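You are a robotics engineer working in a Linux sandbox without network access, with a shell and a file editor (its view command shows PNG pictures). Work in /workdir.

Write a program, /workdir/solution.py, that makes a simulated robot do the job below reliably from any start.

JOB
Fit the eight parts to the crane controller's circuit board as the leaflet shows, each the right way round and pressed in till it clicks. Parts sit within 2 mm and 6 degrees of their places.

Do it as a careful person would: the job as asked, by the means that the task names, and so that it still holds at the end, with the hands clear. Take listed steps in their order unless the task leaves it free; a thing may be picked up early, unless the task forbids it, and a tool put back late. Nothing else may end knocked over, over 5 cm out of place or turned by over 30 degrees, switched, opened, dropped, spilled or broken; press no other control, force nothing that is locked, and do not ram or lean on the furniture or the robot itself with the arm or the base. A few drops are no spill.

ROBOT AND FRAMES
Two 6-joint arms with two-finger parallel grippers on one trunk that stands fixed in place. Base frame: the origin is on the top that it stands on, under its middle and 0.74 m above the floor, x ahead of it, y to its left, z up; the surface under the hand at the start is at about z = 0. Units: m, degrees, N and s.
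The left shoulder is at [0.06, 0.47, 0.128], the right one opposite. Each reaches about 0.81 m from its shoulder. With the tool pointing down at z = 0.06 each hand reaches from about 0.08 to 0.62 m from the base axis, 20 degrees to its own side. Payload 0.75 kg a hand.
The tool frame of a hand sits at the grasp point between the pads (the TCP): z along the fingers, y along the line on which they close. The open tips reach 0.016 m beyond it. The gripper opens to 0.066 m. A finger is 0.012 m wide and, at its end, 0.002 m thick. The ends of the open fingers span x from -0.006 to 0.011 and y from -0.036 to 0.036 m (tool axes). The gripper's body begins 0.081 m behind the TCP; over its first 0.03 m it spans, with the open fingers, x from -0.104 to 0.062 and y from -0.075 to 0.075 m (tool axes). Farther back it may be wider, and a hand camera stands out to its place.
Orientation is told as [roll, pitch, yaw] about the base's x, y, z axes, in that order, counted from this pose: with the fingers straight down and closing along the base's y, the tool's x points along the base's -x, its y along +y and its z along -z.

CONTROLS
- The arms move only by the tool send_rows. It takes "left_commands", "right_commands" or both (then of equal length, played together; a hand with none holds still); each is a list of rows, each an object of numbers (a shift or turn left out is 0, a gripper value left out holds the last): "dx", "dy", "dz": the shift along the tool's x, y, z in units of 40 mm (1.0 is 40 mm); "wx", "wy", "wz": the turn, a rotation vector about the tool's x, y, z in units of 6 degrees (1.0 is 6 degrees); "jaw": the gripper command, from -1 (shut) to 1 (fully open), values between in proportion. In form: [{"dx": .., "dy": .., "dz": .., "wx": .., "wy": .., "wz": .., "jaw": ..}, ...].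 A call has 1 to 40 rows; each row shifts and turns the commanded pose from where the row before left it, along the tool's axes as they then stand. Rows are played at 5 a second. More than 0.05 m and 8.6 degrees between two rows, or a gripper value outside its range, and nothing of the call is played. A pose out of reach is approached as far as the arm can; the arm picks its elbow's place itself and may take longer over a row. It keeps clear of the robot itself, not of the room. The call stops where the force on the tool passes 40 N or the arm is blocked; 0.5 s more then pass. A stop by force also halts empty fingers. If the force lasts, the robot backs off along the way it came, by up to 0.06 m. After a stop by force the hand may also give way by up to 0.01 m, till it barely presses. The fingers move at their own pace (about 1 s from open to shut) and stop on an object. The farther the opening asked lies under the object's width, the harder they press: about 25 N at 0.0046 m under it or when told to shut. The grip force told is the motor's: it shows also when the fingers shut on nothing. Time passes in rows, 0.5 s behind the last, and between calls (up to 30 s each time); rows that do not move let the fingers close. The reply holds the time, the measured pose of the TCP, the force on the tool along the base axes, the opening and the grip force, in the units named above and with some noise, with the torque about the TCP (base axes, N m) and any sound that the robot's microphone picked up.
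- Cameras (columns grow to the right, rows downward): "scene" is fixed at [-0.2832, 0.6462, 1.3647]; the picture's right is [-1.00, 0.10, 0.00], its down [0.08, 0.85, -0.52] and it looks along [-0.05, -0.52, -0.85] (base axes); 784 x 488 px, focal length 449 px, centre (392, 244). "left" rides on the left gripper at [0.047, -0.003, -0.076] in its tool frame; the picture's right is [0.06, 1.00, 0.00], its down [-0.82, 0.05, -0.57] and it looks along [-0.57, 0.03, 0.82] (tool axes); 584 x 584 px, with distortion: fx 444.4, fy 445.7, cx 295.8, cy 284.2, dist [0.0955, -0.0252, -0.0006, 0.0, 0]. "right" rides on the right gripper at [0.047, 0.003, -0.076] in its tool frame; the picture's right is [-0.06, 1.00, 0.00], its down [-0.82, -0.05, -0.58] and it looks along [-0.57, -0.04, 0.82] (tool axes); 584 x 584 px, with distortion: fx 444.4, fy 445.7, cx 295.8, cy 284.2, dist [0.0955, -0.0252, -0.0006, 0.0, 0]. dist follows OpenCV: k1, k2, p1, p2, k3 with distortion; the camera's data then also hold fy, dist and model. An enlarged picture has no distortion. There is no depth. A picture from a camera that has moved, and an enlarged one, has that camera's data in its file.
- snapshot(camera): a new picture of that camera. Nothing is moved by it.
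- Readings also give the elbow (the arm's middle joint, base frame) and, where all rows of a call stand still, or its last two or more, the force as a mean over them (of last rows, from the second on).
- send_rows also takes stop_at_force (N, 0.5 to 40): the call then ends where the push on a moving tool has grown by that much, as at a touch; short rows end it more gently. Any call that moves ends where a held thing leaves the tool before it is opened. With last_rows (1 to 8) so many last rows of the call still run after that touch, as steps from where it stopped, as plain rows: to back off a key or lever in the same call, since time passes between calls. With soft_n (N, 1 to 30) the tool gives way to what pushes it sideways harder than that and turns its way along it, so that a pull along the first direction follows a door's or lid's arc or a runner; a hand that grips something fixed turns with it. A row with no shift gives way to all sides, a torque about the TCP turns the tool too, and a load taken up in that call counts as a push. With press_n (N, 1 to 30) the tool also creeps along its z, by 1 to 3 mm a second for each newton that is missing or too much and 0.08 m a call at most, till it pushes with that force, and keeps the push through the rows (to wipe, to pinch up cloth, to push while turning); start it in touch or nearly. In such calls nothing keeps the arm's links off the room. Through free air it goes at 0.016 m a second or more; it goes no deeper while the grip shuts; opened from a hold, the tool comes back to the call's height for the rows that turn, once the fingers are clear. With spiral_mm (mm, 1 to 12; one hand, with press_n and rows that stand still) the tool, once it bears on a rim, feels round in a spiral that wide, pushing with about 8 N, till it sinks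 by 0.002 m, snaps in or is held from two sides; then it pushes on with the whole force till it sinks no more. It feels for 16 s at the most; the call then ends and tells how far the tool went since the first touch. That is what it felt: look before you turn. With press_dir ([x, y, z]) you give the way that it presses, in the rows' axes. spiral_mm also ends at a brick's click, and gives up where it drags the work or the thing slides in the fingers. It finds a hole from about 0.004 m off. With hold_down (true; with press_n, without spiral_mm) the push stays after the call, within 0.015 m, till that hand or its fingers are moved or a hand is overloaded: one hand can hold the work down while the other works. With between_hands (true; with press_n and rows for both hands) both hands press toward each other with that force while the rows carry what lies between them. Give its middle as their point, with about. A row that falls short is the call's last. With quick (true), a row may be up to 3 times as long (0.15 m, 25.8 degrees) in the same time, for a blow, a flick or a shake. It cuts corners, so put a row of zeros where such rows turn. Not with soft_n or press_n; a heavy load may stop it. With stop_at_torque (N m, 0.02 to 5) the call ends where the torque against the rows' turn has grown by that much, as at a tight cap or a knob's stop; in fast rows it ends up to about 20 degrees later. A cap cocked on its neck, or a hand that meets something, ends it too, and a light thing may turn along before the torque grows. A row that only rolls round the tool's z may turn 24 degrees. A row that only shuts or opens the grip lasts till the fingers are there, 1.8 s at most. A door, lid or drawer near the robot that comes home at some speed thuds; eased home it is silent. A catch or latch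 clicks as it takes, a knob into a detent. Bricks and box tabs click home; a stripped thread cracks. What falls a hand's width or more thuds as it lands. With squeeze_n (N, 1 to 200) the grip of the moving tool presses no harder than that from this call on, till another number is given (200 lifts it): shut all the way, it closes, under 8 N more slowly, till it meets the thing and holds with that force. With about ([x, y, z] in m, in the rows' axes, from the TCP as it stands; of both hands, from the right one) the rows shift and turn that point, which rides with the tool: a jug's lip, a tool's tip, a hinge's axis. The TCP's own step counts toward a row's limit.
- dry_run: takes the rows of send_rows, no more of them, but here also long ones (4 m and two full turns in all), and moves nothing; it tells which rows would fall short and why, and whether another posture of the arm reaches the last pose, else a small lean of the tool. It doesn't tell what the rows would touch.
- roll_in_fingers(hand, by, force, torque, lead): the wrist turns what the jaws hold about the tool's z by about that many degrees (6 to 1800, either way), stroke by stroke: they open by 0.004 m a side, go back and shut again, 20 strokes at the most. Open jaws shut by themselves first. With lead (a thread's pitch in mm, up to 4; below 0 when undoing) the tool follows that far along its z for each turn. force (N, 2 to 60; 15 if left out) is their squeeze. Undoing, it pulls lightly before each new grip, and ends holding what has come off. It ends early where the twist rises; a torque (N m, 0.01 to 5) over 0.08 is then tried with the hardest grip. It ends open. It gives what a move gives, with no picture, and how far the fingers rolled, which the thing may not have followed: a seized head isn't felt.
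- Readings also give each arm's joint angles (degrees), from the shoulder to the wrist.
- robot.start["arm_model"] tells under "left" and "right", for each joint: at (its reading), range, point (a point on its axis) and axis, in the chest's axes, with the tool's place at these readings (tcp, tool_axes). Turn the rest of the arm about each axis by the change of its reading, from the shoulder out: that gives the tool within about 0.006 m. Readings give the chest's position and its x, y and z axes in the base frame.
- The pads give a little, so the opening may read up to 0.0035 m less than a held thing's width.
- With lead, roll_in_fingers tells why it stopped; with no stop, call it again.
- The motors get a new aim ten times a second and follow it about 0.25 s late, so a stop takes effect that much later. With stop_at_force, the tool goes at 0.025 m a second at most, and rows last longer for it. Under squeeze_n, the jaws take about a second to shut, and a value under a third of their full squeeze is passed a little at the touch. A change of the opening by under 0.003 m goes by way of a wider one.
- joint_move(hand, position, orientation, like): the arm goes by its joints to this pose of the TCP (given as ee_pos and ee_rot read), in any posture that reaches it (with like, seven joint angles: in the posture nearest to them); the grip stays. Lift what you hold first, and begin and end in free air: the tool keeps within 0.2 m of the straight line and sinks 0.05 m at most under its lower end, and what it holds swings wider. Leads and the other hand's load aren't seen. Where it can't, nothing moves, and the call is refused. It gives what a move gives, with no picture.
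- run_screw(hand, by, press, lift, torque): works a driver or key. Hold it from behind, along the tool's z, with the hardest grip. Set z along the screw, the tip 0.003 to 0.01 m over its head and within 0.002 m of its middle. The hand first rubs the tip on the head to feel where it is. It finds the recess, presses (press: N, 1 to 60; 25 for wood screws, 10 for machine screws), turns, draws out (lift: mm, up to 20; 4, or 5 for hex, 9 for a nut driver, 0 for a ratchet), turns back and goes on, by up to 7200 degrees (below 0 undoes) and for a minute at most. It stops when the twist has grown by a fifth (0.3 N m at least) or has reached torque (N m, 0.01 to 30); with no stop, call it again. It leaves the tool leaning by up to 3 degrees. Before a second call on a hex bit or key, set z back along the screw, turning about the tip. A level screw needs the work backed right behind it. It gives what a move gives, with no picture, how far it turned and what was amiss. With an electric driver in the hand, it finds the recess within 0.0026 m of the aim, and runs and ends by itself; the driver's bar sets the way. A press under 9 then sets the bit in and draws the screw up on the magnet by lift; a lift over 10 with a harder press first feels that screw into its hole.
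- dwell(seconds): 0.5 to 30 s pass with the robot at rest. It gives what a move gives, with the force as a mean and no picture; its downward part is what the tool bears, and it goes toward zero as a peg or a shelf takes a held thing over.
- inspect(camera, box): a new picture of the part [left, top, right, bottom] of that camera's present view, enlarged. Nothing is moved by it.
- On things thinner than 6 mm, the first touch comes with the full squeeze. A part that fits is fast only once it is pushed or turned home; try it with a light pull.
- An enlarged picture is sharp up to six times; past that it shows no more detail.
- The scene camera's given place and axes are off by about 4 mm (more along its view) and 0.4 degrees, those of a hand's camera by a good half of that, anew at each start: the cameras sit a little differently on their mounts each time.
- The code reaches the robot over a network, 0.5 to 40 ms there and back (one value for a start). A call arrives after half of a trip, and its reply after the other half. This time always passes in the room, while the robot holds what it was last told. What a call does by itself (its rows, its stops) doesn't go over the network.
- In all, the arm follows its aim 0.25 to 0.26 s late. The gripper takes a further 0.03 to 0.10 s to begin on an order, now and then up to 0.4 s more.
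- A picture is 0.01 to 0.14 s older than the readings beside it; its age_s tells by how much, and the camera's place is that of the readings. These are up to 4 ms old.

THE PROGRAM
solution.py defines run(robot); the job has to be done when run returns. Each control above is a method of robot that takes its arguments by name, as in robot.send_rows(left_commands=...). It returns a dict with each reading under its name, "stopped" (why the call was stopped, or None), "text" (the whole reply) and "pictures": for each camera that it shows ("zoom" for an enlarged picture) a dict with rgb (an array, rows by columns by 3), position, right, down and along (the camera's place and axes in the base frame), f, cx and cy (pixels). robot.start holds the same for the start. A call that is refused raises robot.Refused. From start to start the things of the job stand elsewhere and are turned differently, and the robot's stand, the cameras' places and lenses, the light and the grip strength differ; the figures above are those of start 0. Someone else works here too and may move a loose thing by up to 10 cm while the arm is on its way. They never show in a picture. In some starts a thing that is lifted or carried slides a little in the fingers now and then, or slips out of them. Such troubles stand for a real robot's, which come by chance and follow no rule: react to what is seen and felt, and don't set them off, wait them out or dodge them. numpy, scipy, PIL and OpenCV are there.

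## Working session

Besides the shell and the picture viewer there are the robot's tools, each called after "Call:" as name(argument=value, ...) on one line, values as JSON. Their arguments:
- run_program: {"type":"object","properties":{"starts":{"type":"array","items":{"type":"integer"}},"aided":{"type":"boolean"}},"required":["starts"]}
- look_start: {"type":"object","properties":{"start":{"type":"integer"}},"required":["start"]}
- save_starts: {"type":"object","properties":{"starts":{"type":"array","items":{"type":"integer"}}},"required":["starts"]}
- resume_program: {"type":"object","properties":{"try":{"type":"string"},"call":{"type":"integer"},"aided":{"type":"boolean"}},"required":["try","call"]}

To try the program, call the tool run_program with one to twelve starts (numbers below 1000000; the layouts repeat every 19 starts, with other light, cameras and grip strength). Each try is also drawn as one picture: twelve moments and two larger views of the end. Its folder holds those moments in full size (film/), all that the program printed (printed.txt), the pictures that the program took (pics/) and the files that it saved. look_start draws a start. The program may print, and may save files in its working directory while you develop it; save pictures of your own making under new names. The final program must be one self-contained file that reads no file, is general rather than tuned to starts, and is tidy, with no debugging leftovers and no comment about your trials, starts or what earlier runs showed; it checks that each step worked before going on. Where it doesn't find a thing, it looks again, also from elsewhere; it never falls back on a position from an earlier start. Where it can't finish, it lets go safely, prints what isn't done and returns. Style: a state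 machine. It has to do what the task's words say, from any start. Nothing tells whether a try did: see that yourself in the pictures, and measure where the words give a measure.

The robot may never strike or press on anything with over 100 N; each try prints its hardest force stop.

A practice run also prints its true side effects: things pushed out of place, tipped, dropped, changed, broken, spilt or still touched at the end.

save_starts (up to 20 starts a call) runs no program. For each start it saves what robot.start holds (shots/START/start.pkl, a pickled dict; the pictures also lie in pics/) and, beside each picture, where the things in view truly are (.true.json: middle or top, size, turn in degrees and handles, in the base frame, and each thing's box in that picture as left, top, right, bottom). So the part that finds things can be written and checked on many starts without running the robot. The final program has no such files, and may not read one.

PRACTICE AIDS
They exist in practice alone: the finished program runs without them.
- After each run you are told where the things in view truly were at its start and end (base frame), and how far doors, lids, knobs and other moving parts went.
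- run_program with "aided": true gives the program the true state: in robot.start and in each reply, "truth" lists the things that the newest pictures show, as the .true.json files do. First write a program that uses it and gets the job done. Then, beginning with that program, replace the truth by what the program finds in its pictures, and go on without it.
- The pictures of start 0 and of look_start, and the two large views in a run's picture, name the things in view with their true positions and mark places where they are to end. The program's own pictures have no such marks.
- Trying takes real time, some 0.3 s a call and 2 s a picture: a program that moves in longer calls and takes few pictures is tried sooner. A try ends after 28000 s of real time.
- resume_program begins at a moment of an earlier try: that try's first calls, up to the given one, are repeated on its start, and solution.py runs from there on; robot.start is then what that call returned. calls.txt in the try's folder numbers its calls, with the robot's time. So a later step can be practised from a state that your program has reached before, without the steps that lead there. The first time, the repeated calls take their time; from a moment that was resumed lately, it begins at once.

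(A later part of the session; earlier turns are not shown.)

```bash
cd /workdir; cat src/d_arm.py
```

```text
# ---------------------------------------------------------------- the arms

JOINTS = [0, 1, 3, 4, 5, 6]
OPEN = 66.0


class Trouble(Exception):
    """A step did not work out."""


class Arm:
    """One arm with its gripper and camera.

    Joint angles are always as the motors read them. `errors` holds what lies between those and
    the truth: the six joints' zeros, the stand's turn and shift, and the camera's turn. `lag`
    holds by how much each joint's command must lead it: against friction, and for each 100 mm
    of its load's lever. The robot doesn't tell its command, so `command` is reckoned from the
    rows and corrected, together with `lag`, by a Kalman filter with the covariance `doubt`.
    """

    def __init__(self, robot, side):
        self.robot, self.side = robot, side
        model = robot.start["arm_model"][side]
        chest = pose(Rotation.from_matrix(np.array(robot.start["chest axes"]).T).as_matrix(),
                     np.array(robot.start["chest position"]) * 1000)
        self.datum, self.limits = np.array(model["at"])[JOINTS], np.array(model["range"])[JOINTS]
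        self.pivots = carry(chest, np.array(model["point"])[JOINTS] * 1000)
        self.axes = unit(np.array(model["axis"])[JOINTS]) @ chest[:3, :3].T
        self.datum_tool = chest @ pose(Rotation.from_matrix(np.array(model["tool_axes"]).T).as_matrix(),
                                       np.array(model["tcp"]) * 1000)
        self.errors, self.sightings, self.clicks = np.zeros(15), [], 0
        self.lag = np.array([[0.27, 0.48, 0.5, 0.08, 0.12, 0.37], [0, 0.22, 0.15, 0.2, 0.3, 0]])
        self.doubt = np.diag(np.r_[np.zeros(6), np.full(6, 0.1), 0, 0.05, 0.05, 0.1, 0.2, 0] ** 2)
        self.read(robot.start)
        self.forget_command()
        self.asked, self.bias = OPEN, np.zeros(6)
        data = robot.start["pictures"][side]
        axes = Rotation.from_matrix(np.array([data["right"], data["down"], data["along"]]).T)
        self.plain_mount = inv(self.chain(self.q)[0]) @ pose(axes.as_matrix(),
                                                             np.array(data["position"]) * 1000)
        self.lens, self.gains = data, np.ones(3)

    # -- kinematics

    def chain(self, q):
        """The tool's pose, and the joints' pivots and axes, as the motors see them."""
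        turns = spin(self.axes * (q - self.datum)[..., None])
        m, pivots, axes = np.eye(4), [], []
        for k in range(6):
            m = m @ pose(turns[..., k, :, :], self.pivots[k] - turns[..., k, :, :] @ self.pivots[k])
            pivots.append(m[..., :3, :3] @ self.pivots[k] + m[..., :3, 3])
            axes.append(m[..., :3, :3] @ self.axes[k])
        return m @ self.datum_tool, np.stack(pivots, -2), np.stack(axes, -2)

    def unchain(self, tools, q):
        """Joint angles near q for these poses as the motors see them, and whether they get there."""
        q = np.broadcast_to(q, tools.shape[:-2] + (6,)).copy()
        for _ in range(25):
            m, pivots, axes = self.chain(q)
            miss = np.concatenate([spin_of(tools[..., :3, :3] @ np.swapaxes(m[..., :3, :3], -1, -2)) * 4,
                                   tools[..., :3, 3] - m[..., :3, 3]], -1)
            if np.abs(miss).max() < 1e-3:
                break
            slopes = np.concatenate([axes * 4, np.radians(np.cross(axes, m[..., None, :3, 3] - pivots))], -1)
            step = np.linalg.solve(slopes @ np.swapaxes(slopes, -1, -2) + 1e-3 * np.eye(6),
                                   slopes @ miss[..., None])[..., 0]
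            q += step * np.minimum(1, 25 / (np.abs(step).max(-1, keepdims=True) + 1e-9))
        return q, np.abs(miss).max(-1) < 0.05

    def stand(self, errors):
        return nudge(np.eye(4), errors[6:12], self.pivots[1])

    def forward(self, q, errors=None):
        errors = self.errors if errors is None else errors
        return self.stand(errors) @ self.chain(q + errors[:6])[0]

    def solve(self, tools, near=None):
        """Joint angles for these true poses, and how far they keep from any limit (degrees or mm)."""
        tools = inv(self.stand(self.errors)) @ tools
        if near is None:
            def bearings(m):
                out = heading(m[..., :3, 3] - 200 * m[..., :3, 2] - self.pivots[1])
                return out, heading(m[..., :3, 1]) - out

            (out, roll), (out_now, roll_now) = bearings(tools), bearings(self.datum_tool)
            near = np.broadcast_to([0.0, 15, 75, 0, 90, 0], out.shape + (6,)).copy()
            near[..., 0] = wrap(self.datum[0] + np.sign(self.axes[0, 2]) * (out - out_now))
            near[..., 5] = wrap(self.datum[5] + np.sign(self.axes[5, 2]) * (roll - roll_now))
        q, reached = self.unchain(tools, near)
        q = wrap(q - self.errors[:6])
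        low = np.maximum(self.limits[:, 0], [-180, -180, 6, -110, 15, -180])
        high = np.minimum(self.limits[:, 1], [180, 180, 180, 110, 180, 180])
        margin = np.minimum(np.minimum(q - low, high - q).min(-1), self.base_room(q))
        return q, np.where(reached, margin, -99)

    def base_room(self, q):
        """How far the gripper stays outside the zone round the arm's base that the robot guards."""
        points = carry_each(self.chain(q)[0], gripper_points(OPEN)[0])
        out = norm(points[..., :2] - self.pivots[1, :2], axis=-1)
        return np.maximum(out - 115, points[..., 2] - 68).min(-1)

    @property
    def tool(self):
        return self.forward(self.q)

    def mount_with(self, errors):
        return self.plain_mount @ pose(spin(errors[12:]))

    @property
    def mount(self):
        return self.mount_with(self.errors)

    def note_sighting(self, picture, fit):
        spread = inv(fit.certainty) + np.diag([0.12] * 3 + [0.4] * 3) ** 2
        self.sightings.append((self.q, inv(picture.camera) @ fit.pose, np.linalg.cholesky(inv(spread)).T))

    def sighting_misses(self, errors, board):
        """By how much the board's sightings disagree with these errors, in their own spreads."""
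        if not self.sightings:
            return np.zeros(0)
        cameras = self.forward(np.array([q for q, _, _ in self.sightings]), errors) @ self.mount_with(errors)
        return np.concatenate([weight @ step_between(board, camera @ seen)
                               for camera, (_, seen, weight) in zip(cameras, self.sightings)])

    # -- moving

    def read(self, reply):
        name = self.side + "_"
        rot = Rotation.from_euler("xyz", reply[name + "ee_rot"], degrees=True).as_matrix() @ DOWN
        self.q = self.unchain(pose(rot, np.array(reply[name + "ee_pos"]) * 1000),
                              np.array(reply[name + "joint angles"])[JOINTS])[0]
        self.width = reply[name + "gripper_width"] * 1000
        self.force = np.array(reply[name + "ft_force"])
        self.reply = reply
        self.clicks += any(word in str(reply.get("heard")) for word in ("snap", "click"))

    def levers(self, q):
        tool, pivots, axes = self.chain(q)
        return np.cross(axes, carry(tool, -140 * Z) - pivots)[:, 2] / 100

    def twists(self):
        """The tool's turn and its shift at the base's origin, for one degree of each joint."""
        _, pivots, axes = self.chain(self.q)
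        return np.c_[axes, np.radians(np.cross(pivots, axes))].T

    def command_for(self, q, way):
        """The command that brings the joints to q when they come this way (-1, 0 or 1 each)."""
        return q + self.lag[0] * way + self.lag[1] * self.levers(q)

    def learn_lag(self, way):
        """Learns from where the joints have come to rest after running this way through free air."""
        per_twist = inv(self.twists())
        slopes = np.c_[-per_twist, np.diag(way), np.diag(self.levers(self.q))]
        noise = np.diag(np.where(way, 0.22, 0.6) ** 2)
        gain = self.doubt @ slopes.T @ inv(slopes @ self.doubt @ slopes.T + noise)
        change = gain @ (self.command - self.command_for(self.q, way))
        self.command = self.command + per_twist @ change[:6]
        self.lag += change[6:].reshape(2, 6)
        self.doubt -= gain @ slopes @ self.doubt

    def forget_command(self, spread=0.5):
        """After a touch the robot moves its command by an amount that it does not tell."""
        self.command = self.command_for(self.q, np.zeros(6))
        self.doubt[:6], self.doubt[:, :6] = 0, 0
        self.doubt[:6, :6] = spread ** 2 * self.twists() @ self.twists().T

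    def send(self, commands, pace=40.0, rest=0):
        """Plays joint commands as rows of at most `pace` mm."""
        rows, last = [], self.command
        for command in commands:
            for count in itertools.count(1):
                tools = self.chain(np.linspace(last, command, count + 1))[0]
                steps = inv(tools[:-1]) @ tools[1:]
                moves, turns = steps[:, :3, 3], spin_of(steps[:, :3, :3])
                if norm(moves, axis=1).max() <= pace and norm(turns, axis=1).max() <= 8.2:
                    break
            rows += [dict(zip(("dx", "dy", "dz", "wx", "wy", "wz"), row))
                     for row in np.c_[moves / 40, turns / 6].tolist()]
            last = command
        rows += [{} for _ in range(rest)]
        rows[0]["jaw"] = float(np.clip(self.asked / 33 - 1, -1, 1))
        for k in range(0, len(rows), 40):
            self.read(self.robot.send_rows(**{self.side + "_commands": rows[k:k + 40]}))
            DEBUG.sent(self, last, rows[k:k + 40], {})  #DBG
            if self.reply["stopped"]:
                self.forget_command(1.0)
                raise Trouble(f"the {self.side} arm was stopped: {self.reply['stopped']}")
        self.command = np.array(last)

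    def follow(self, path, pace=40.0, rest=0):
        """Runs through these joint angles in free air, leading each joint against its friction."""
        commands, last = [], self.q
        for q in path:
            way, far = np.sign(q - last) * (np.abs(q - last) > 0.25), np.abs(q - last) > 1.2
            commands.append(self.command_for(q, way))
            last = q
        self.aim = last  #DBG
        self.send(commands, pace, rest)
        if np.abs(self.q - last).max() > 5:
            self.forget_command(2.0)
            DEBUG.say("short", last, self.q, [v for k, v in self.reply.items() if "reach" in k])  #DBG
            raise Trouble(f"the {self.side} arm fell short")
        if far.sum() > 3:
            self.learn_lag(way * far)
            self.bias = np.zeros(6)

    def slide(self, move, pace=10.0):
        """Shifts the tool along a straight line."""
        tools = between(self.tool, shift(move) @ self.tool, int(norm(move) / 20) + 1)
        self.follow(self.solve(tools, self.q)[0], pace)

    def push(self, move):
        """Shifts the command, and so presses harder on whatever the tool touches."""
        self.send([self.command + self.solve(shift(move) @ self.tool, self.q)[0] - self.q])

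    def relax(self):
        self.send([self.command_for(self.q, np.zeros(6))])

    def trim(self, goal, joints, tolerance):
        """Swings these joints to their goal, again and again, till each is within `tolerance` mm."""
        tool, pivots, axes = self.chain(self.q)
        reach = np.radians(np.maximum(norm(np.cross(axes, carry(tool, TIP) - pivots), axis=1), 45))
        way, lead = np.where(goal > self.q, 1.0, -1.0), np.zeros(6)
        for _ in range(6):
            off = joints & (np.abs(goal - self.q) * reach > tolerance)
            if not off.any():
                break
            command = np.where(off, self.command_for(goal, way) + lead, self.command_for(self.q, np.zeros(6)))
            wound_up = command - way * off * (2 * self.lag[0] + 1.2)
            self.send([wound_up, wound_up, (wound_up + command) / 2, command])
            lead += 0.8 * off * (goal - self.q)

    def dip(self, goal, back, tolerance, free=True):
        """Comes to a pose from `back` mm beyond it, as exactly as friction allows. Returns the miss.

        The joints that hardly move on the way are set first. What the others miss by is added to
        their aim for the next dip.
        """
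        start = shift(back) @ goal
        top = self.solve(start, self.q)[0]
        path = self.solve(between(start, goal, max(2, round(norm(back) / 7.5))), top)[0]
        moving = np.abs(path[-1] - top) > 0.9
        way = np.sign(path[-1] - top) * moving
        top, path = np.where(moving, top, path[-1]), np.where(moving, path, path[-1])
        if np.abs(top - self.q).max() > 1.2:
            self.send([self.command_for(top, np.sign(top - self.q) * (np.abs(top - self.q) > 0.4))], 15.0)
        self.trim(top, ~moving, tolerance)
        path = np.where(moving, path + self.bias, self.q)
        self.aim = path[-1]  #DBG
        self.send([self.command_for(q, way) for q in path])
        if free:
            self.bias += 0.8 * moving * (path[-1] - self.bias - self.q)
        return step_between(goal, self.tool, TIP)

    def grip(self, width):
        self.asked = width
        self.send([], rest=1)

    # -- looking

    def picture(self, data):
        fingers = [carry(self.tool, corners) for corners in finger_solids(self.width)]
        picture = Picture(data, self.tool @ self.mount, self.gains).without(fingers)
        DEBUG.picture(self, data, picture)  #DBG
        return picture

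    def snapshot(self):
        return self.picture(self.robot.snapshot(camera=self.side)["pictures"][self.side])

    def close_up(self, point, radius):
        """An enlarged picture of what lies within `radius` of a point."""
        local = carry(inv(self.tool @ self.mount), point)
        size = np.array(self.lens["rgb"].shape[1::-1])
        half = np.clip(radius * self.lens["f"] / max(local[2], 20), 50, size.min() / 2)
        middle = local[:2] / max(local[2], 20) * self.lens["f"] + [self.lens["cx"], self.lens["cy"]]
        middle = np.clip(middle, half, size - half)
        frame = np.r_[middle - half, middle + half].astype(int).tolist()
        return self.picture(self.robot.inspect(camera=self.side, box=frame)["pictures"]["zoom"])

    def aimed(self, points, bearings, leans, distances, raised=0.22):
        """Tool poses whose camera has a point this far off and this much above its middle.

        The camera looks along the bearing; a lean of 0 leaves the fingers straight down.
        """
        rot = spin(np.multiply.outer(bearings, Z)) @ spin(np.multiply.outer(leans, -Y)) @ DOWN
        sight = np.multiply.outer(distances, self.mount[:3, :3] @ unit(np.array([0, -raised, 1])))
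        return pose(rot, points - (rot @ (sight + self.mount[:3, 3])[..., None])[..., 0])


def calibrate(arms, board, board_known):
    """Sets the arms' errors from their sightings of the board. Returns the board's pose."""
    spreads = np.r_[np.full(6, 3.0), np.full(3, 0.4), np.full(3, 3.0), np.full(3, 0.3)]

    def unpack(x):
        return x[3:].reshape(-1, 15), nudge(board, np.r_[0, 0, x[:3], 0])

    def misses(x):
        errors, moved = unpack(x)
        return np.concatenate([x[:3] * (100 if board_known else 0.001), (errors / spreads).ravel()]
                              + [arm.sighting_misses(e, moved) for arm, e in zip(arms, errors)])

    start = np.concatenate([np.zeros(3)] + [arm.errors for arm in arms])
    errors, moved = unpack(least_squares(misses, start, loss="soft_l1", f_scale=2.5, max_nfev=25).x)
    for arm, e in zip(arms, errors):
        arm.errors = e
    return moved
```

```bash
cd /workdir; cat src/e_parts.py src/f_room.py
```

```text
# ---------------------------------------------------------------- telling how a part lies

def traits(colours, signs, areas, seen=1.0):
    """Maps of half the size by which a picture and a drawing are compared.

    They hold the direction of the edges in `colours`, the way each of `signs` rises, and `areas`.
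    """
    def slopes(image):
        return [cv2.Sobel(image.astype(np.float32), -1, *order, scale=1 / 8) for order in ((1, 0), (0, 1))]

    x, y = slopes(colours)
    xx, xy, yy = (x * x).sum(2), (x * y).sum(2), (y * y).sum(2)
    maps = [m / (xx + yy + 0.002) for m in (xx - yy, 2 * xy)]
    for sign, area in zip(signs, areas):
        x, y = slopes(sign)
        maps += [m / np.sqrt(x * x + y * y + 0.06) for m in (x, y)] + [0.3 * area]
    return np.array([cv2.GaussianBlur((m * seen).astype(np.float32), (0, 0), 1.4)[::2, ::2] for m in maps])


def drawn_traits(kind, eye, rays):
    _, solid, normal = kind.cast(eye, rays.reshape(-1, 3))
    material = kind.material[solid].reshape(rays.shape[:2])
    masks = [material == m for m in kind.marked]
    colours = np.dstack([0.1 * normal.reshape(rays.shape), 0.1 * (material == "ground")] + masks)
    return traits(colours, masks, masks)


def seen_traits(kind, picture, uv):
    blurred = picture.blurred(max(0.75, 0.4 * norm(uv[0, 1] - uv[0, 0])))
    unlike = [sample(picture.unlike(m), uv) for m in kind.marked]
    return traits(np.sqrt(sample(blurred, uv) / 40), [-u for u in unlike],
                  [np.maximum(1 - u, -1.5) for u in unlike], picture.shows(uv))


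def square(count, pitch, depth):
    steps = (np.arange(count) - count / 2) * pitch
    return np.dstack(np.meshgrid(steps, steps) + (np.full((count, count), depth),))


class Drawings:
    """Drawings of a part, ready to be slid over a picture's traits of twice their size."""

    def __init__(self, maps):
        self.cells, self.size = maps.shape[-1], (2 * maps.shape[-1],) * 2
        self.spectra = np.empty((2 * self.cells, self.cells + 1) + maps.shape[:2], np.complex64)
        for k, drawing in enumerate(maps):
            self.spectra[:, :, k] = np.conj(rfft2(drawing.astype(np.float32), self.size)).transpose(1, 2, 0)
        self.weights = 0.4 * np.square(maps).sum((1, 2, 3), np.float32)[:, None, None]

    def merits(self, maps):
        """For each drawing, its merit at each shift; the middle one is no shift."""
        product = (self.spectra @ rfft2(maps).transpose(1, 2, 0)[..., None])[..., 0].transpose(2, 0, 1)
        return irfft2(product, self.size)[:, :self.cells + 1, :self.cells + 1] - self.weights


class Outlines:
    """How a kind of part looks from all round, and the ways it can lie."""

    FAR, CELLS = 160.0, 32

    def __init__(self, kind, count=360):
        k = np.arange(count) + 0.5
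        z, around = 1 - 2 * k / count, k * np.pi * (3 - 5 ** 0.5)
        self.sights = np.c_[np.sqrt(1 - z * z) * np.cos(around), np.sqrt(1 - z * z) * np.sin(around), z]
        self.rots = np.array([align(sight, Z) for sight in self.sights])
        self.cell = 2.2 * kind.radius / self.CELLS
        rays = square(2 * self.CELLS, self.cell / 2, self.FAR)
        self.maps = np.array([drawn_traits(kind, kind.centre - sight * self.FAR, rays @ rot)
                              for sight, rot in zip(self.sights, self.rots)], np.float16)
        self.rests = []
        for down in kind.faces[:, :3]:
            rot = align(down, -Z)
            rocked = spin(np.c_[ring(8), np.zeros(8)] * 3) @ rot
            heights = -((kind.hull - kind.weight) @ np.r_[rocked[:, 2], rot[2:]].T).min(0)
            if heights[:-1].min() > heights[-1] and all(
                    kind.apart(align(other[2], Z), align(-down, Z)) > 5 for other in self.rests):
                self.rests.append(rot)


def outlines_of(kind):
    kind.outlines = kind.outlines or Outlines(kind)
    return kind.outlines


class Matches:
    """How well each outline of a part, at each roll, suits one picture near a point, and where."""

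    def __init__(self, kind, drawings, picture, point):
        self.outlines = outlines = outlines_of(kind)
        self.eye, cells = picture.camera[:3, 3], outlines.CELLS
        far = norm(point - self.eye)
        self.frame = align(picture.camera[:3, 2], point - self.eye) @ picture.camera[:3, :3]
        self.frames = self.frame @ spin(np.outer(np.arange(0, 360, 10), Z))
        grid = square(4 * cells, outlines.cell / 2, far)
        moves = square(cells + 2, outlines.cell, far)[1:, 1:].reshape(-1, 3)
        merits, rays = [], []
        for frame in self.frames:
            found = drawings.merits(seen_traits(kind, picture, picture.pixel(self.eye + grid @ frame.T)))
            found = found.reshape(len(found), -1)
            merits.append(found.max(1))
            rays.append(unit(moves[found.argmax(1)] @ frame.T))
        self.merits, self.rays = np.array(merits), np.array(rays)

    def rotations(self):
        return (self.frames[:, None] @ self.outlines.rots).reshape(-1, 3, 3)

    def at(self, rots):
        """The merits of these rotations of the part, and the rays to where its centre would be."""
        local = self.frame.T @ rots
        sight = (local[:, 2] @ self.outlines.sights.T).argmax(1)
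        roll = local @ np.swapaxes(self.outlines.rots[sight], 1, 2)
        roll = np.degrees(np.arctan2(roll[:, 1, 0] - roll[:, 0, 1], roll[:, 0, 0] + roll[:, 1, 1]))
        roll = np.round(roll / 10).astype(int) % len(self.frames)
        return self.merits[roll, sight], self.rays[roll, sight]


def guesses(kind, matches, rots, near, count):
    """The poses, well apart, among these rotations that all the pictures favour."""
    merits, rays = zip(*(m.at(rots) for m in matches))
    across = np.eye(3) - np.array(rays)[..., None] * np.array(rays)[..., None, :]
    eyes = np.array([m.eye for m in matches])[:, None, :, None]
    centres = np.linalg.solve(across.sum(0) + 0.01 * np.eye(3), (across @ eyes).sum(0) + 0.01 * near[:, None])
    misses = norm((across @ (centres - eyes))[..., 0], axis=-1)
    merits = (np.array(merits) - 0.3 * np.max(merits) * (1 - np.exp(-(misses / 5) ** 2))).sum(0)
    found = []
    for k in np.argsort(-merits)[:1500]:
        if len(found) < count and all(kind.apart(rots[k], other[:3, :3]) > 24 for other in found):
            found.append(pose(rots[k], centres[k, :, 0] - rots[k] @ kind.centre))
    return found


def likeness(kind, picture, m):
    """How well a pose explains a picture: edges found and looked for (mm), and area of wrong colour."""
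    centre = carry(m, kind.centre)
    scale, pitch = picture.scale(centre), kind.radius / 26
    uv = square(56, pitch, 0)[..., :2] * scale + picture.pixel(centre)
    hit = kind.cast(carry(inv(m), picture.camera[:3, 3]), picture.rays(uv.reshape(-1, 2)) @ m[:3, :3])[1]
    material = np.where(picture.shows(uv), kind.material[hit].reshape(uv.shape[:2]), "ground")
    unlike = np.concatenate([sample(picture.unlike(name), uv)[material == name] for name in kind.materials])
    edges = Edges(kind, picture, m, 0.25 * scale)
    if not len(edges.points):
        return np.zeros(6)
    off, weight = steepest(picture, edges.uv, edges.across, max(2, 0.6 * scale), max(0.75, 0.12 * scale), edges.sides)
    found = weight * np.exp(-(off / max(0.8, 0.3 * scale)) ** 2)
    sure = (edges.sides[0] != edges.sides[1]) & np.isin(edges.sides, kind.marked).any(0)
    return np.array([found[sure].sum(), sure.sum(), found[~sure].sum(), (~sure).sum(),
                     np.minimum(unlike, 3).sum() * pitch ** 2, len(unlike) * pitch ** 2])


WEIGHTS = np.array([2.0, -0.5, 2.0, -0.3, -0.1, 0.1])


class Sighting:
    """The likeliest pose of a part, with its lead over the next and the share of its edges found."""

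    def __init__(self, kind, m, merit, lead, quality):
        self.kind, self.pose, self.merit, self.lead, self.quality = kind, m, merit, lead, quality


def recognise(kind, pictures, point, room):
    """Tells how the part lies that these pictures show near a point."""
    drawings = Drawings(outlines_of(kind).maps)
    matches = [Matches(kind, drawings, picture, point) for picture in pictures]
    lying = (spin(np.outer(np.arange(0, 360, 5), Z))[None]
             @ np.array(outlines_of(kind).rests)[:, None]).reshape(-1, 3, 3)
    tried = []

    def attempt(start, tilt):
        fit = Fit(kind, pictures, start, (tilt, tilt, 30, 8, 8, 8)).by_edges(3, 2, 1.2, 0.6)
        signs = np.mean([likeness(kind, picture, fit.seen_in(k)) for k, picture in enumerate(pictures)], 0)
        adrift = 8 * max(abs(room.hovering(kind, fit.pose)) - 5, 0)
        tried.append((signs @ WEIGHTS - adrift - 4 * (tilt > 1), fit.pose, signs[0] / max(signs[1], 30), tilt))
        DEBUG.on or DEBUG.tried.append((tried[-1], signs, adrift, start, fit))  #DBG

    for rots, count, tilt in ((lying, 5, 0.5), (matches[-1].rotations(), 6, 30)):
        for start in guesses(kind, matches, rots, point, count):
            attempt(start, tilt)
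    _, m, _, tilt = max(tried, key=lambda t: t[0])
    if kind.twins == 1:
        attempt(m @ pose(spin(180 * Z)), tilt)
    merit, m, quality, _ = max(tried, key=lambda t: t[0])
    rival = max([t[0] for t in tried if kind.apart(t[1][:3, :3], m[:3, :3]) > 25], default=0)
    return Sighting(kind, m, merit, merit - rival, quality)


def relocate(kind, picture, expected, spread, axes=np.eye(3)):
    """Finds a part that lies about as expected, give or take `spread` about these axes."""
    eye, centre, cells = picture.camera[:3, 3], carry(expected, kind.centre), 44
    far, cell = norm(centre - eye), 2.2 * kind.radius / cells
    frame = align(picture.camera[:3, 2], centre - eye) @ picture.camera[:3, :3]
    turns = [np.zeros(3)] + [way * axes[:, k] for k in range(3)
                             for turn in np.arange(8, 2 * spread[k], 8) for way in (-turn, turn)]
    poses = [nudge(expected, np.r_[turn, 0, 0, 0], kind.centre) for turn in turns]
    rays = square(2 * cells, cell / 2, far) @ frame.T
    drawings = Drawings(np.array([drawn_traits(kind, carry(inv(m), eye), rays @ m[:3, :3]) for m in poses]))
    merits = drawings.merits(seen_traits(kind, picture, picture.pixel(eye + square(4 * cells, cell / 2, far) @ frame.T)))
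    doubt = axes @ np.diag(np.square(spread[3:], dtype=float)) @ axes.T
    weights = inv(frame[:, :2].T @ doubt @ frame[:, :2] + np.eye(2))
    moves = square(cells + 2, cell, 0)[1:, 1:, :2]
    merits -= 0.02 * np.ptp(merits) * ((moves @ weights) * moves).sum(-1)
    tried = []
    for m, merit in zip(poses, merits):
        peaks = merit == cv2.dilate(merit, np.ones((5, 5)))
        tried += [(value, shift(doubt @ frame[:, :2] @ weights @ move) @ m)
                  for value, move in zip(merit[peaks], moves[peaks])]
    found = []
    for start in [expected] + [m for _, m in sorted(tried, key=lambda t: -t[0])[:3]]:
        fit = Fit(kind, [picture], expected, spread, axes)
        fit.pose = start
        fit.by_edges(2.2, 1.5, 1.0, 0.6, 0.5)
        signs, off = likeness(kind, picture, fit.pose), step_between(expected, fit.pose, kind.centre)
        found.append(Sighting(kind, fit.pose, signs @ WEIGHTS - 2 * off @ fit.prior @ off, 0, signs[0] / max(signs[1], 30)))
    return max(found, key=lambda sighting: sighting.merit)


# ---------------------------------------------------------------- what is in the way

WOOD = box(0, 12, 500, 250, -BOARD_HEIGHT, WOOD_HEIGHT - BOARD_HEIGHT, "wood")[0]
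CLEATS = ([box(a * 76, b * 68, 28, 13, -11, -5.5, "wood")[0] for a in (-1, 1) for b in (-1, 1)]
          + [box(a * 105, 0, 13, 28, -11, -5.5, "wood")[0] for a in (-1, 1)])
# The leaflet's frame lies under the middle of its foot, x the way it leans.
LEAFLET = np.array([(x + back, y, z) for x, z in ((0, 0), (189.5, 265)) for back in (0, 4)
                    for y in (-210, 210)])
STANDS = [cylinder(0, 0, 112, 0, 450, "robot")[0]] + [
    cylinder(60, y, diameter, 0, height, "robot")[0]
    for y in (-470, 470) for diameter, height in ((210, 22), (130, 180))]


def lattice(low, high, pitch):
    """Points on the faces of a box."""
    axes = [np.linspace(a, b, int((b - a) / pitch) + 2) for a, b in zip(low, high)]
    points = np.array(list(itertools.product(*axes)))
    return points[((points == low) | (points == high)).any(1)]


GRIPPER_BODY = np.vstack([
    lattice((-30, -75, -100), (30, 75, -70), 25), lattice((30, -24, -95), (62, 24, -70), 20),
    lattice((-112, -25, -140), (-30, 25, -97), 28), lattice((-35, -35, -235), (35, 35, -100), 45)])


def gripper_points(width):
    """Points on the gripper in the tool frame, and how much room each wants."""
    points = []
    for z in (16, 13, 10, 6, 2, -3, -8, -14, -22, -30, -38, -52):
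        left, right, inner, outer = (np.interp(-z, -FINGER[:, 0], FINGER[:, k]) for k in range(1, 5))
        points += [(x, side * (width / 2 + y), z) for side in (-1, 1) for y in (inner, outer)
                   for x in (left, (left + right) / 2, right)]
    points = np.vstack([points, GRIPPER_BODY])
    return points, np.interp(-points[:, 2], [-16, 30, 70, 200], [1.0, 3.0, 5.0, 12.0])


class Block:
    """A convex obstacle."""

    def __init__(self, corners):
        self.corners, self.planes = corners, planes_of(corners)
        self.low, self.high = corners.min(0), corners.max(0)

    def distance(self, points):
        return (points @ self.planes[:, :3].T + self.planes[:, 3]).max(-1)


class Thing:
    """A loose part, or a patch of colour that may be one. Its pose is None till it is examined."""

    def __init__(self, kind, point, merit=1.0, m=None):
        self.kind, self.point, self.merit, self.pose = kind, point, merit, m
        self.put_by = None

    def settle(self, m):
        self.pose, self.point = m, carry(m, self.kind.centre)

    def block(self):
        if self.pose is not None:
            return Block(carry(self.pose, self.kind.hull))
        return Block(cylinder(*self.point[:2], 1.8 * self.kind.radius, 0, self.point[2] + 16, "")[0])


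class Room:
    """All that is known of the table.

    failures: tool poses at which something went wrong with the part that is being fitted.
    vain: directions in that part which were upward when it was put down and fell the wrong way.
    """

    def __init__(self):
        self.board, self.leaflet, self.cloths = None, None, []
        self.slots, self.things, self.failures, self.vain = leaflet_steps(), [], [], []
        self.refresh()

    def refresh(self):
        """Rebuilds the models after the board, the leaflet, a cloth or a slot has changed."""
        fitted = [(carry(slot.seat, corners), material) for slot in self.slots if slot.filled
                  for corners, material in slot.kind.solids]
        self.board_shape = Shape(BOARD_SOLIDS + fitted, 2.5)
        self.fixed = [Block(corners) for corners in STANDS + self.cloths]
        if self.leaflet is not None:
            self.fixed.append(Block(carry(self.leaflet, LEAFLET)))
        if self.board is not None:
            kit = [WOOD, box(0, 0, 196, 124, -11, -8, "")[0], box(0, 0, 180, 110, -9, 0, "")[0],
                   box(2, 1, 160, 88, 0, SOCKET_HEIGHT, "")[0], cylinder(38, -26, 7, 0, 18, "")[0]]
            self.fixed += [Block(carry(self.board, corners)) for corners in kit + CLEATS]
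            self.fixed += [Block(carry(self.board @ slot.seat, slot.kind.hull))
                           for slot in self.slots if slot.filled]

    def blocks(self, without=None):
        return self.fixed + [thing.block() for thing in self.things if thing is not without]

    def distance(self, points, blocks, limit=30.0):
        """How far the points are from the table and the blocks, up to a limit."""
        flat = points.reshape(-1, 3)
        out = np.minimum(flat[:, 2], limit)
        low, high = flat.min(0, initial=1e9), flat.max(0, initial=-1e9)
        for block in blocks:
            if (low < block.high + limit).all() and (high > block.low - limit).all():
                near = np.flatnonzero(((flat > block.low - limit) & (flat < block.high + limit)).all(1))
                out[near] = np.minimum(out[near], block.distance(flat[near]))
        return out.reshape(points.shape[:-1])

    def clearance(self, tools, width, blocks, load=None):
        """The room to spare round the gripper, and round a load's corners, at these poses."""
        points, wanted = gripper_points(width)
        if load is not None:
            points, wanted = np.vstack([points, load]), np.r_[wanted, np.ones(len(load))]
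        return (self.distance(carry_each(tools, points), blocks) - wanted).min(-1)

    def shunning(self, tools):
        """How many times something went wrong at about each of these tool poses."""
        count = np.zeros(len(tools))
        for failed in self.failures:
            offs = inv(failed) @ tools
            count += np.hypot(norm(offs[:, :3, 3], axis=1), norm(spin_of(offs[:, :3, :3]), axis=1)) < 30
        return count

    def over_wood(self, points):
        """How far inside the wood's edge the points lie, seen from above."""
        local = carry(inv(self.board), points)
        return np.minimum(250 - np.abs(local[..., 0]), 125 - np.abs(local[..., 1] - 12))

    def over_board(self, points):
        local = carry(inv(self.board), points)
        return np.minimum(90 - np.abs(local[..., 0]), 55 - np.abs(local[..., 1]))

    def ground(self, points):
        return np.where(self.over_board(points) > 0, BOARD_HEIGHT,
                        np.where(self.over_wood(points) > 0, WOOD_HEIGHT, 0.0))

    def hovering(self, kind, m):
        """How far above the ground a part in this pose would be."""
        points = carry(m, kind.hull)
        under = [self.ground(points + np.r_[move, 0]) for move in ring(4) * 4]
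        gaps = (points[:, 2] - np.array([self.ground(points)] + under)).min(1)
        return gaps[np.abs(gaps).argmin()]

    def in_sight(self, eyes, point, blocks):
        """By how much the lines from these eyes to a point pass everything, up to 10 mm."""
        spots = point + unit(eyes - point)[..., None, :] * np.arange(22, 150, 8)[:, None]
        step = 0 if self.board is None else np.maximum(self.ground(spots[..., 2, :]) - self.ground(point), 0)
        return self.distance(spots, blocks, 10.0).min(-1) - 0.4 * step


def find_leaflet(pictures, board):
    """The leaflet's pose, from its bright foot and sides. None if the pictures don't show it."""
    lean = unit(LEAFLET[-3] - LEAFLET[1]) * [1, 0, 1]
    foot = [(y * Y, lean) for y in np.linspace(-200, 200, 41)]
    sides = [(s * 210 * Y + k * lean, -s * Y) for s in (-1, 1) for k in np.linspace(8, 120, 12)]
    edge, inward = (np.array(column) for column in zip(*foot + sides))
    probes = np.array([edge + 3 * inward, edge - 3 * inward])
    greys = [p.blurred(1.0).mean(2) * p.free * (to_hsv(p.blurred(1.0))[..., 1] < 0.24) for p in pictures]

    def merits(poses):
        spots = carry_each(poses, probes[:, None])
        total = np.zeros(len(poses))
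        for picture, grey in zip(pictures, greys):
            inside, outside = (sample(grey, picture.pixel(s).round(), cv2.BORDER_CONSTANT) for s in spots)
            step = np.clip((inside - outside) / (inside + 10), -0.15, 0.15)
            total += (step * (outside > 25) * (inside > 100)).sum(1)
        return total

    best = pose(board[:3, :3] @ spin(90 * Z), carry(board, 195 * Y) * [1, 1, 0])
    for xs, ys, yaws in ((np.arange(-54, 55, 3), np.arange(-120, 121, 20), np.arange(-9, 10, 1.5)),
                         (np.arange(-4, 5, 1), np.arange(-24, 25, 3), np.arange(-1.5, 2, 0.5))):
        grid = np.array(list(itertools.product(xs, ys, [0], yaws)))
        poses = best @ pose(spin(np.outer(grid[:, 3], Z)), grid[:, :3])
        merit = merits(poses)
        best = poses[merit.argmax()]
    return best if merit.max() > 3 else None


def find_cloths(pictures, room):
    """Heaps standing on the parts of the table that look like cloth from wherever they are seen."""
    pitch = 6.0
    grid = np.dstack(np.meshgrid(np.arange(0, 640, pitch), np.arange(-700, 700, pitch)))
    points = np.dstack([grid, np.full(grid.shape[:2], 12.0)])
    cloth, bare = np.zeros(grid.shape[:2]), np.zeros(grid.shape[:2])
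    for picture in pictures:
        uv = picture.pixel(points)
        teal = sample(picture.unlike("cloth"), uv) < 0.5
        teal = cv2.morphologyEx(teal.astype(np.uint8), cv2.MORPH_CLOSE, np.ones((5, 5))) > 0
        cloth, bare = cloth + (teal & picture.shows(uv)), bare + (~teal & picture.shows(uv))
    mask = ((cloth > 0) & (bare == 0) & (room.over_board(points) < -30)).astype(np.uint8)
    count, labels = cv2.connectedComponents(cv2.morphologyEx(mask, cv2.MORPH_OPEN, np.ones((3, 3))))
    heaps = []
    for label in range(1, count):
        foot = grid[labels == label]
        if len(foot) > 60:
            inward = foot.mean(0) - foot
            top = foot + unit(inward) * np.minimum(45, 0.8 * norm(inward, axis=1))[:, None]
            corners = np.vstack([np.c_[xy, np.full(len(xy), z)] for xy, z in ((foot, 0), (foot, 25), (top, 135))])
            heaps.append(corners[ConvexHull(corners).vertices])
    return heaps


def blobs(share, sigma):
    """How much a map looks like a spot of this size at each place. Lines count for nothing."""
    slopes = np.gradient(cv2.GaussianBlur(share, (0, 0), sigma))
    (a, b), (_, c) = (np.gradient(slope) for slope in slopes)
    return np.maximum(-(a + c) - np.hypot(a - c, 2 * b), 0) * sigma ** 2 * 1.5


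def find_things(pictures, room):
    """What may be loose parts, the likeliest first: spots of their colours that all views agree on."""
    pitch = 2.5
    grid = np.dstack(np.meshgrid(np.arange(-90, 580, pitch), np.arange(-500, 440, pitch), [0.0]))
    grid[..., 2] = room.ground(grid) + 11
    known = [corners for corners, _ in room.board_shape.solids[2:]] + CLEATS
    known = [carry(room.board, corners) for corners in known] + STANDS
    tints = [kind.colour for kind in KINDS] + ["board", "cloth"]
    shares, views = np.zeros((len(tints),) + grid.shape[:2]), np.zeros(grid.shape[:2])
    for picture in pictures:
        picture, uv = picture.without(known, 1.5), picture.pixel(grid)
        costs = np.array([picture.unlike(tint) for tint in tints])
        weight = picture.shows(uv) * np.minimum(300 / norm(grid - picture.camera[:3, 3], axis=-1), 1) ** 4
        views += weight
        for share, mask in zip(shares, (costs < 0.5) & (costs == costs.min(0))):
            share += weight * sample(cv2.GaussianBlur(mask.astype(np.float32), (0, 0), 1.5), uv)
    shares /= views + 0.25
    allowed = room.distance(grid, [Block(corners) for corners in STANDS]) > 2
    if room.leaflet is not None:
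        local = carry(inv(room.leaflet), grid)
        allowed &= (local[..., 0] < 6) | (np.abs(local[..., 1]) > 212)
    merits = np.array([blobs(share * allowed, 0.55 * kind.radius / pitch) for kind, share in zip(KINDS, shares)])
    merits[KINDS.index(PLUG)] *= np.where(room.over_board(grid) > -10, 0.2, 1)
    merits[KINDS.index(DISPLAY)] /= 1 + 25 * cv2.GaussianBlur(shares[-1], (0, 0), 15 / pitch)
    DEBUG.maps = shares, merits, grid, views  #DBG
    things = []
    for dark in (False, True):
        among = merits * np.array([(kind is DISPLAY) == dark for kind in KINDS])[:, None, None]
        while among.max() > 0.008:
            k, row, column = np.unravel_index(among.argmax(), among.shape)
            things.append(Thing(KINDS[k], grid[row, column], among.max()))
            near = norm(grid - grid[row, column], axis=-1) < KINDS[k].radius + 10
            among[:, near] = 0
            merits[:, near] *= 0.1 if things[-1].merit > 0.02 else 0.7
    return sorted(things, key=lambda thing: -thing.merit)
```

```bash
cd /workdir; cat src/g_plan.py
```

```text
# ---------------------------------------------------------------- planning

BACK = 32.0


def pinch(axis, side, place, tilt=0.0, bite=0.0):
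    """Tool poses in a part's frame with the fingertips `bite` beyond a place."""
    closing = side * np.eye(3)[axis]
    rot = np.c_[np.cross(closing, -Z), closing, -Z] @ spin(np.multiply.outer(tilt, Y))
    return pose(rot, place + rot @ (bite * Z - TIP))


def same_poses(kind, m):
    """All the poses in which the part lies just as it does in m."""
    if kind.twins == 0:
        if np.hypot(m[2, 0], m[2, 1]) > 0.1:
            return m @ pose(spin(heading(m[2, :2]) * Z))[None]
        return m @ pose(spin(np.outer(np.arange(0, 180, 15), Z)))
    return m[None]


def moves_to_stand(up):
    """How many turnings over it takes to stand a part up that has this direction upward."""
    return np.digitize(angle(up, Z), [20, 128])


class Plan:
    """An arm takes a part by `grasp` (the tool in the part's frame) and brings it to `goal`."""

    def __init__(self, arm, start, grasp, width, opening, merit):
        self.arm, self.start, self.grasp, self.merit = arm, start, grasp, merit
        self.width, self.opening = width, opening
        self.goal, self.resting, self.fits = None, None, False

    def to(self, goal, merit, resting=None):
        plan = Plan(self.arm, self.start, self.grasp, self.width, self.opening, self.merit + merit)
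        plan.goal, plan.resting, plan.fits = goal, resting, resting is None
        return plan


class Planner:
    """Chooses how to take a part and where to bring it. `daring` is the room it may lack."""

    def __init__(self, room, arms, thing, slot, daring=0.0):
        self.room, self.arms, self.kind, self.slot = room, arms, slot.kind, slot
        self.blocks, self.daring = room.blocks(thing), daring
        self.seatings = {}

    def ease(self, arm, tools):
        """How well an arm gets at these tool poses and away from them; under 0 if it can't."""
        margin = arm.solve(np.array([tools, tools @ shift(-BACK * Z), shift(BACK * Z) @ tools]))[1].min(0)
        across = (tools[:, 1, 3] * arm.pivots[0, 1] < 0) & (tools[:, 0, 3] < 120)
        return np.where((margin > 4) & ~across, np.minimum(margin, 30) / 8, -100)

    def spare(self, tools, width):
        poses = np.array([tools @ shift(-back * Z) for back in (0, 8, 18, BACK)])
        return (self.room.clearance(poses, width, self.blocks) - [[0], [0], [1], [3]]).min(0) + self.daring

    def picks(self, m, grasps, widths):
        """Plans, as yet without a goal, for those of the grasps that can be made."""
        plans = []
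        for start in same_poses(self.kind, m):
            for width in np.unique(widths):
                chosen = grasps[(widths == width) & ((start @ grasps)[:, 2, 2] < -0.45)]
                if len(chosen):
                    wide, narrow = min(width + 15, OPEN), width + 8
                    spares = np.array([self.spare(start @ chosen, wide), self.spare(start @ chosen, narrow)])
                    merits = np.where(spares < 0, -100, np.minimum(spares, 4) - [[0], [2.5]])
                    plans += [Plan(None, start, grasp, width, (wide, narrow)[merit.argmax()], merit.max())
                              for grasp, merit in zip(chosen, merits.T) if merit.max() > -50]
        if not plans:
            return []
        tools = np.array([plan.start @ plan.grasp for plan in plans])
        for plan, count in zip(plans, self.room.shunning(tools)):
            plan.merit -= 6 * count
        return [Plan(arm, plan.start, plan.grasp, plan.width, plan.opening, plan.merit + ease)
                for arm in self.arms for plan, ease in zip(plans, self.ease(arm, tools)) if ease > 0]

    def seating(self, plan):
        """The best of the seats that suit the part for this arm and grasp, and its merit."""
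        key = plan.arm.side, plan.grasp.tobytes()
        if key not in self.seatings:
            turns = {0: (0, 90, 180, 270), 1: (0,), 2: (0, 180)}[self.kind.twins]
            seats = self.room.board @ self.slot.seat @ pose(spin(np.outer(turns, Z)))
            tools = seats @ plan.grasp
            view = self.room.over_board(tools[:, :3, 3] + 55 * tools[:, :3, 0])
            spare = self.room.clearance(shift(4 * Z) @ tools, plan.width + 10, self.blocks)
            ease = self.ease(plan.arm, tools)
            merits = 2 * ease + np.clip(view, -20, 20) / 4 - 100 * ((spare < -self.daring) | (ease < 2.2))
            self.seatings[key] = seats[merits.argmax()], merits.max()
        return self.seatings[key]

    def fitting(self, m):
        """The best plan that takes the part straight to its slot, or None."""
        grasps = [(pinch(axis, side, height * Z), width)
                  for axis, width, height in self.kind.grips for side in (-1, 1)]
        plans = [plan.to(*self.seating(plan)) for plan in self.picks(m, *map(np.array, zip(*grasps)))]
        return max((plan for plan in plans if plan.merit > 0), key=lambda plan: plan.merit, default=None)

    def spots(self, near):
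        """Open, level places to put the part down, the handiest first."""
        room, radius = self.room, self.kind.radius
        grid = np.array(list(itertools.product(np.arange(-330, 331, 22.0), np.arange(-200, 131, 22.0), [0])))
        spots = carry(room.board, grid)
        spots[:, 2] = room.ground(spots)
        rim = spots[:, None] + np.c_[ring(12) * (radius + 12), np.zeros(12)]
        level = (room.ground(rim) == spots[:, 2:]).all(1) & (room.over_board(spots) < -radius - 35)
        others = [block for block in self.blocks if block.high[2] > WOOD_HEIGHT + 1]
        free = np.min([block.distance(spots + 4 * Z) for block in others], 0) - radius
        cost = (norm((spots - room.board[:3, 3])[:, :2], axis=1) + 0.3 * norm(spots - near, axis=1)
                - 2.0 * np.minimum(free, 55) + 25 * (spots[:, 2] == 0))
        chosen = []
        for k in np.argsort(cost):
            if level[k] and free[k] > 15 and spots[k, 0] > 110 and all(norm(spots[k] - s) > 40 for s in chosen):
                chosen.append(spots[k])
        return np.array(chosen).reshape(-1, 3)

    def turnings(self, plans):
        """For each plan the best tilt at which to put the part down: merit, tilt, plan, rest."""
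        kind, tilts = self.kind, np.arange(-66, 67, 6.0)
        tools, wobbles = pose(spin(np.outer(tilts, Y)) @ DOWN), spin(np.outer([0, -6, 6], Y))
        out, known = [], {}
        for plan in plans:
            key = plan.grasp.tobytes()
            if key not in known:
                parts = tools @ inv(plan.grasp)
                lowest = (kind.hull @ parts[:, 2, :3].T).min(0) + parts[:, 2, 3]
                spare = self.room.clearance(shift(np.outer(-lowest, Z)) @ tools, plan.width, []) + self.daring
                known[key] = (-1e9, 0, None)
                for k in np.flatnonzero(spare > 0):
                    rot = parts[k, :3, :3]
                    rests = [kind.come_to_rest(off @ rot) for off in wobbles]
                    left = max(moves_to_stand(rest[2]) for rest in rests)
                    shaky = max(angle(rests[0][2], rest[2]) for rest in rests) > 16
                    roll = angle(rot[2], rests[0][2])
                    merit = (min(spare[k], 4) - 30 * left - 12 * shaky - roll / 4 - abs(tilts[k]) / 15
                             - 10 * sum(angle(rot[2], up) < 8 for up in self.room.vain))
                    if roll < 40 + 15 * self.daring:
                        known[key] = max(known[key], (merit, tilts[k], rests[0]), key=lambda t: t[0])
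            merit, tilt, rest = known[key]
            if rest is not None:
                slant = angle((plan.start @ plan.grasp)[:3, 2], -Z)
                out.append((plan.merit + merit - slant / 15, tilt, plan, rest))
        return sorted(out, key=lambda t: -t[0])

    def set_downs(self, plan, tilt, rest, spots):
        """Plans that put the part down on these spots with the tool at this tilt, the best first."""
        kind, yaws = self.kind, spin(np.outer(np.arange(0, 360, 30), Z))
        rots = np.tile(yaws @ spin(tilt * Y) @ DOWN @ plan.grasp[:3, :3].T, (len(spots), 1, 1))
        where, rests = np.repeat(spots, len(yaws), 0), np.tile(yaws @ rest, (len(spots), 1, 1))

        def standing(r):
            return pose(r, where - (r @ kind.weight) * [1, 1, 0] - np.outer((kind.hull @ r[:, 2].T).min(0), Z))

        goals = standing(rots)
        spare = self.spare(goals @ plan.grasp, min(plan.width + 12, OPEN))
        merits = (np.where(spare > 0, np.minimum(spare, 5), -100) + self.ease(plan.arm, goals @ plan.grasp)
                  - 0.25 * (np.arange(len(goals)) // len(yaws)) - 10 * self.room.shunning(goals @ plan.grasp))
        return [plan.to(goals[k], merits[k], standing(rests)[k]) for k in np.argsort(-merits) if merits[k] > -50]

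    def laying(self, plan):
        """The best plan that puts down a part that is already in the hand, or None."""
        spots = self.spots(plan.start[:3, 3])[:16]
        for _, tilt, _, rest in self.turnings([plan]):
            return next(iter(self.set_downs(plan, tilt, rest, spots)), None)
        return None

    def moving(self, m, look_ahead=True, better_only=False):
        """The best plan that puts the part down more nearly upright, or handier. Or None."""
        tilts = np.arange(-180, 180, 7.5)
        grasps = [(grasp, width) for axis, width, across, height in self.kind.holds for side in (-1, 1)
                  for grasp in pinch(axis, side, across * np.eye(3)[1 - axis] + height * Z, tilts, 3.0)]
        grasps += [(grasp, width) for axis, width, height in self.kind.grips for side in (-1, 1)
                   for grasp in pinch(axis, side, height * Z, np.arange(-30, 31, 10.0))]
        options = self.turnings(self.picks(m, *map(np.array, zip(*grasps))))
        spots, now = self.spots(m[:3, 3]), moves_to_stand(m[2, :3])
        for left in range(now + (not better_only)):
            tried = set()
            for _, tilt, plan, rest in options:
                way = plan.arm.side, plan.width, np.sign(tilt), np.sign((plan.start @ plan.grasp)[2, 0])
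                if moves_to_stand(rest[2]) != left or way in tried or len(tried) > 5:
                    continue
                tried.add(way)
                reachable = spots[norm((spots - plan.arm.pivots[1])[:, :2], axis=1) < 640][:12]
                downs = self.set_downs(plan, tilt, rest, reachable) if len(reachable) else []
                if downs and not look_ahead:
                    return downs[0]
                for down in downs[:60 if left == 0 else 6]:
                    if self.fitting(down.resting) if left == 0 else self.moving(down.resting, False, True):
                        return down
        return None


def choose_plan(room, arms, thing, slot):
    for daring in (0.0, 1.5, 4.0):
        planner = Planner(room, arms, thing, slot, daring)
        plan = planner.fitting(thing.pose) or planner.moving(thing.pose)
        if plan:
            return plan
    return None


def route(room, arm, goal, blocks, load=None):
    """Joint angles to go through so as to get to `goal` clear of everything."""
    def raised(q, height):
        tool = arm.forward(q)
        inward = unit((arm.pivots[1] - tool[:3, 3]) * [1, 1, 0])
        for pull in (0, 0.5, 1.2):
            up, margin = arm.solve(shift(height * (Z + pull * inward)) @ tool, q)
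            if margin > 0:
                return up
        return q

    def spare(path):
        legs = [np.linspace(a, b, int(np.abs(b - a).max() / 2.5) + 2) for a, b in zip([arm.q] + path, path)]
        tools = arm.forward(np.vstack(legs))
        guarded = arm.base_room(np.vstack(legs))
        from_ends = np.minimum(*(norm(tools[:, :3, 3] - tools[k, :3, 3], axis=1) for k in (0, -1)))
        wanted = np.minimum(0.3 * from_ends, 16)
        return (np.minimum(room.clearance(tools, max(arm.width, arm.asked), blocks, load), guarded) - wanted).min()

    paths = [[goal]]
    for height in (35, 80, 140):
        if spare(paths[-1]) > 0:
            return paths[-1]
        above = raised(arm.q, height), raised(goal, height)
        paths.append([above[0], above[1], goal])
    return max(paths, key=spare)


def viewpoint(room, arm, point, bearing, leans, distances, keep_from=()):
    """Joint angles for a look at a point, along a bearing if one is wanted. None if there are none."""
    options = np.array(list(itertools.product(np.arange(0, 360, 20.0) + (bearing or 0), leans, distances)))
    tools, blocks = arm.aimed(point, *options.T, raised=0.1), room.blocks()
    q, margin = arm.solve(tools)
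    merit = (np.minimum(margin, 20) / 4 - np.abs(q - arm.q).max(1) / 40
             - np.abs(options[:, 1] - leans[0]) / 5 - np.abs(options[:, 2] - distances[0]) / 20
             + room.in_sight((tools @ arm.mount)[:, :3, 3], point, blocks) - 20 * room.shunning(tools))
    if bearing is not None:
        merit -= np.abs(wrap(options[:, 0] - bearing)) / 6
    for other in keep_from:
        merit -= np.maximum(80 - np.abs(wrap(options[:, 0] - other)), 0) / 4
    across = (tools[:, 1, 3] * arm.pivots[0, 1] < 0) & (tools[:, 0, 3] < 120)
    allowed = (margin > 5) & (arm.base_room(q) > 22) & ~across & (room.clearance(tools, OPEN, blocks) > 10)
    return q[np.where(allowed, merit, -1e9).argmax()] if allowed.any() else None
```

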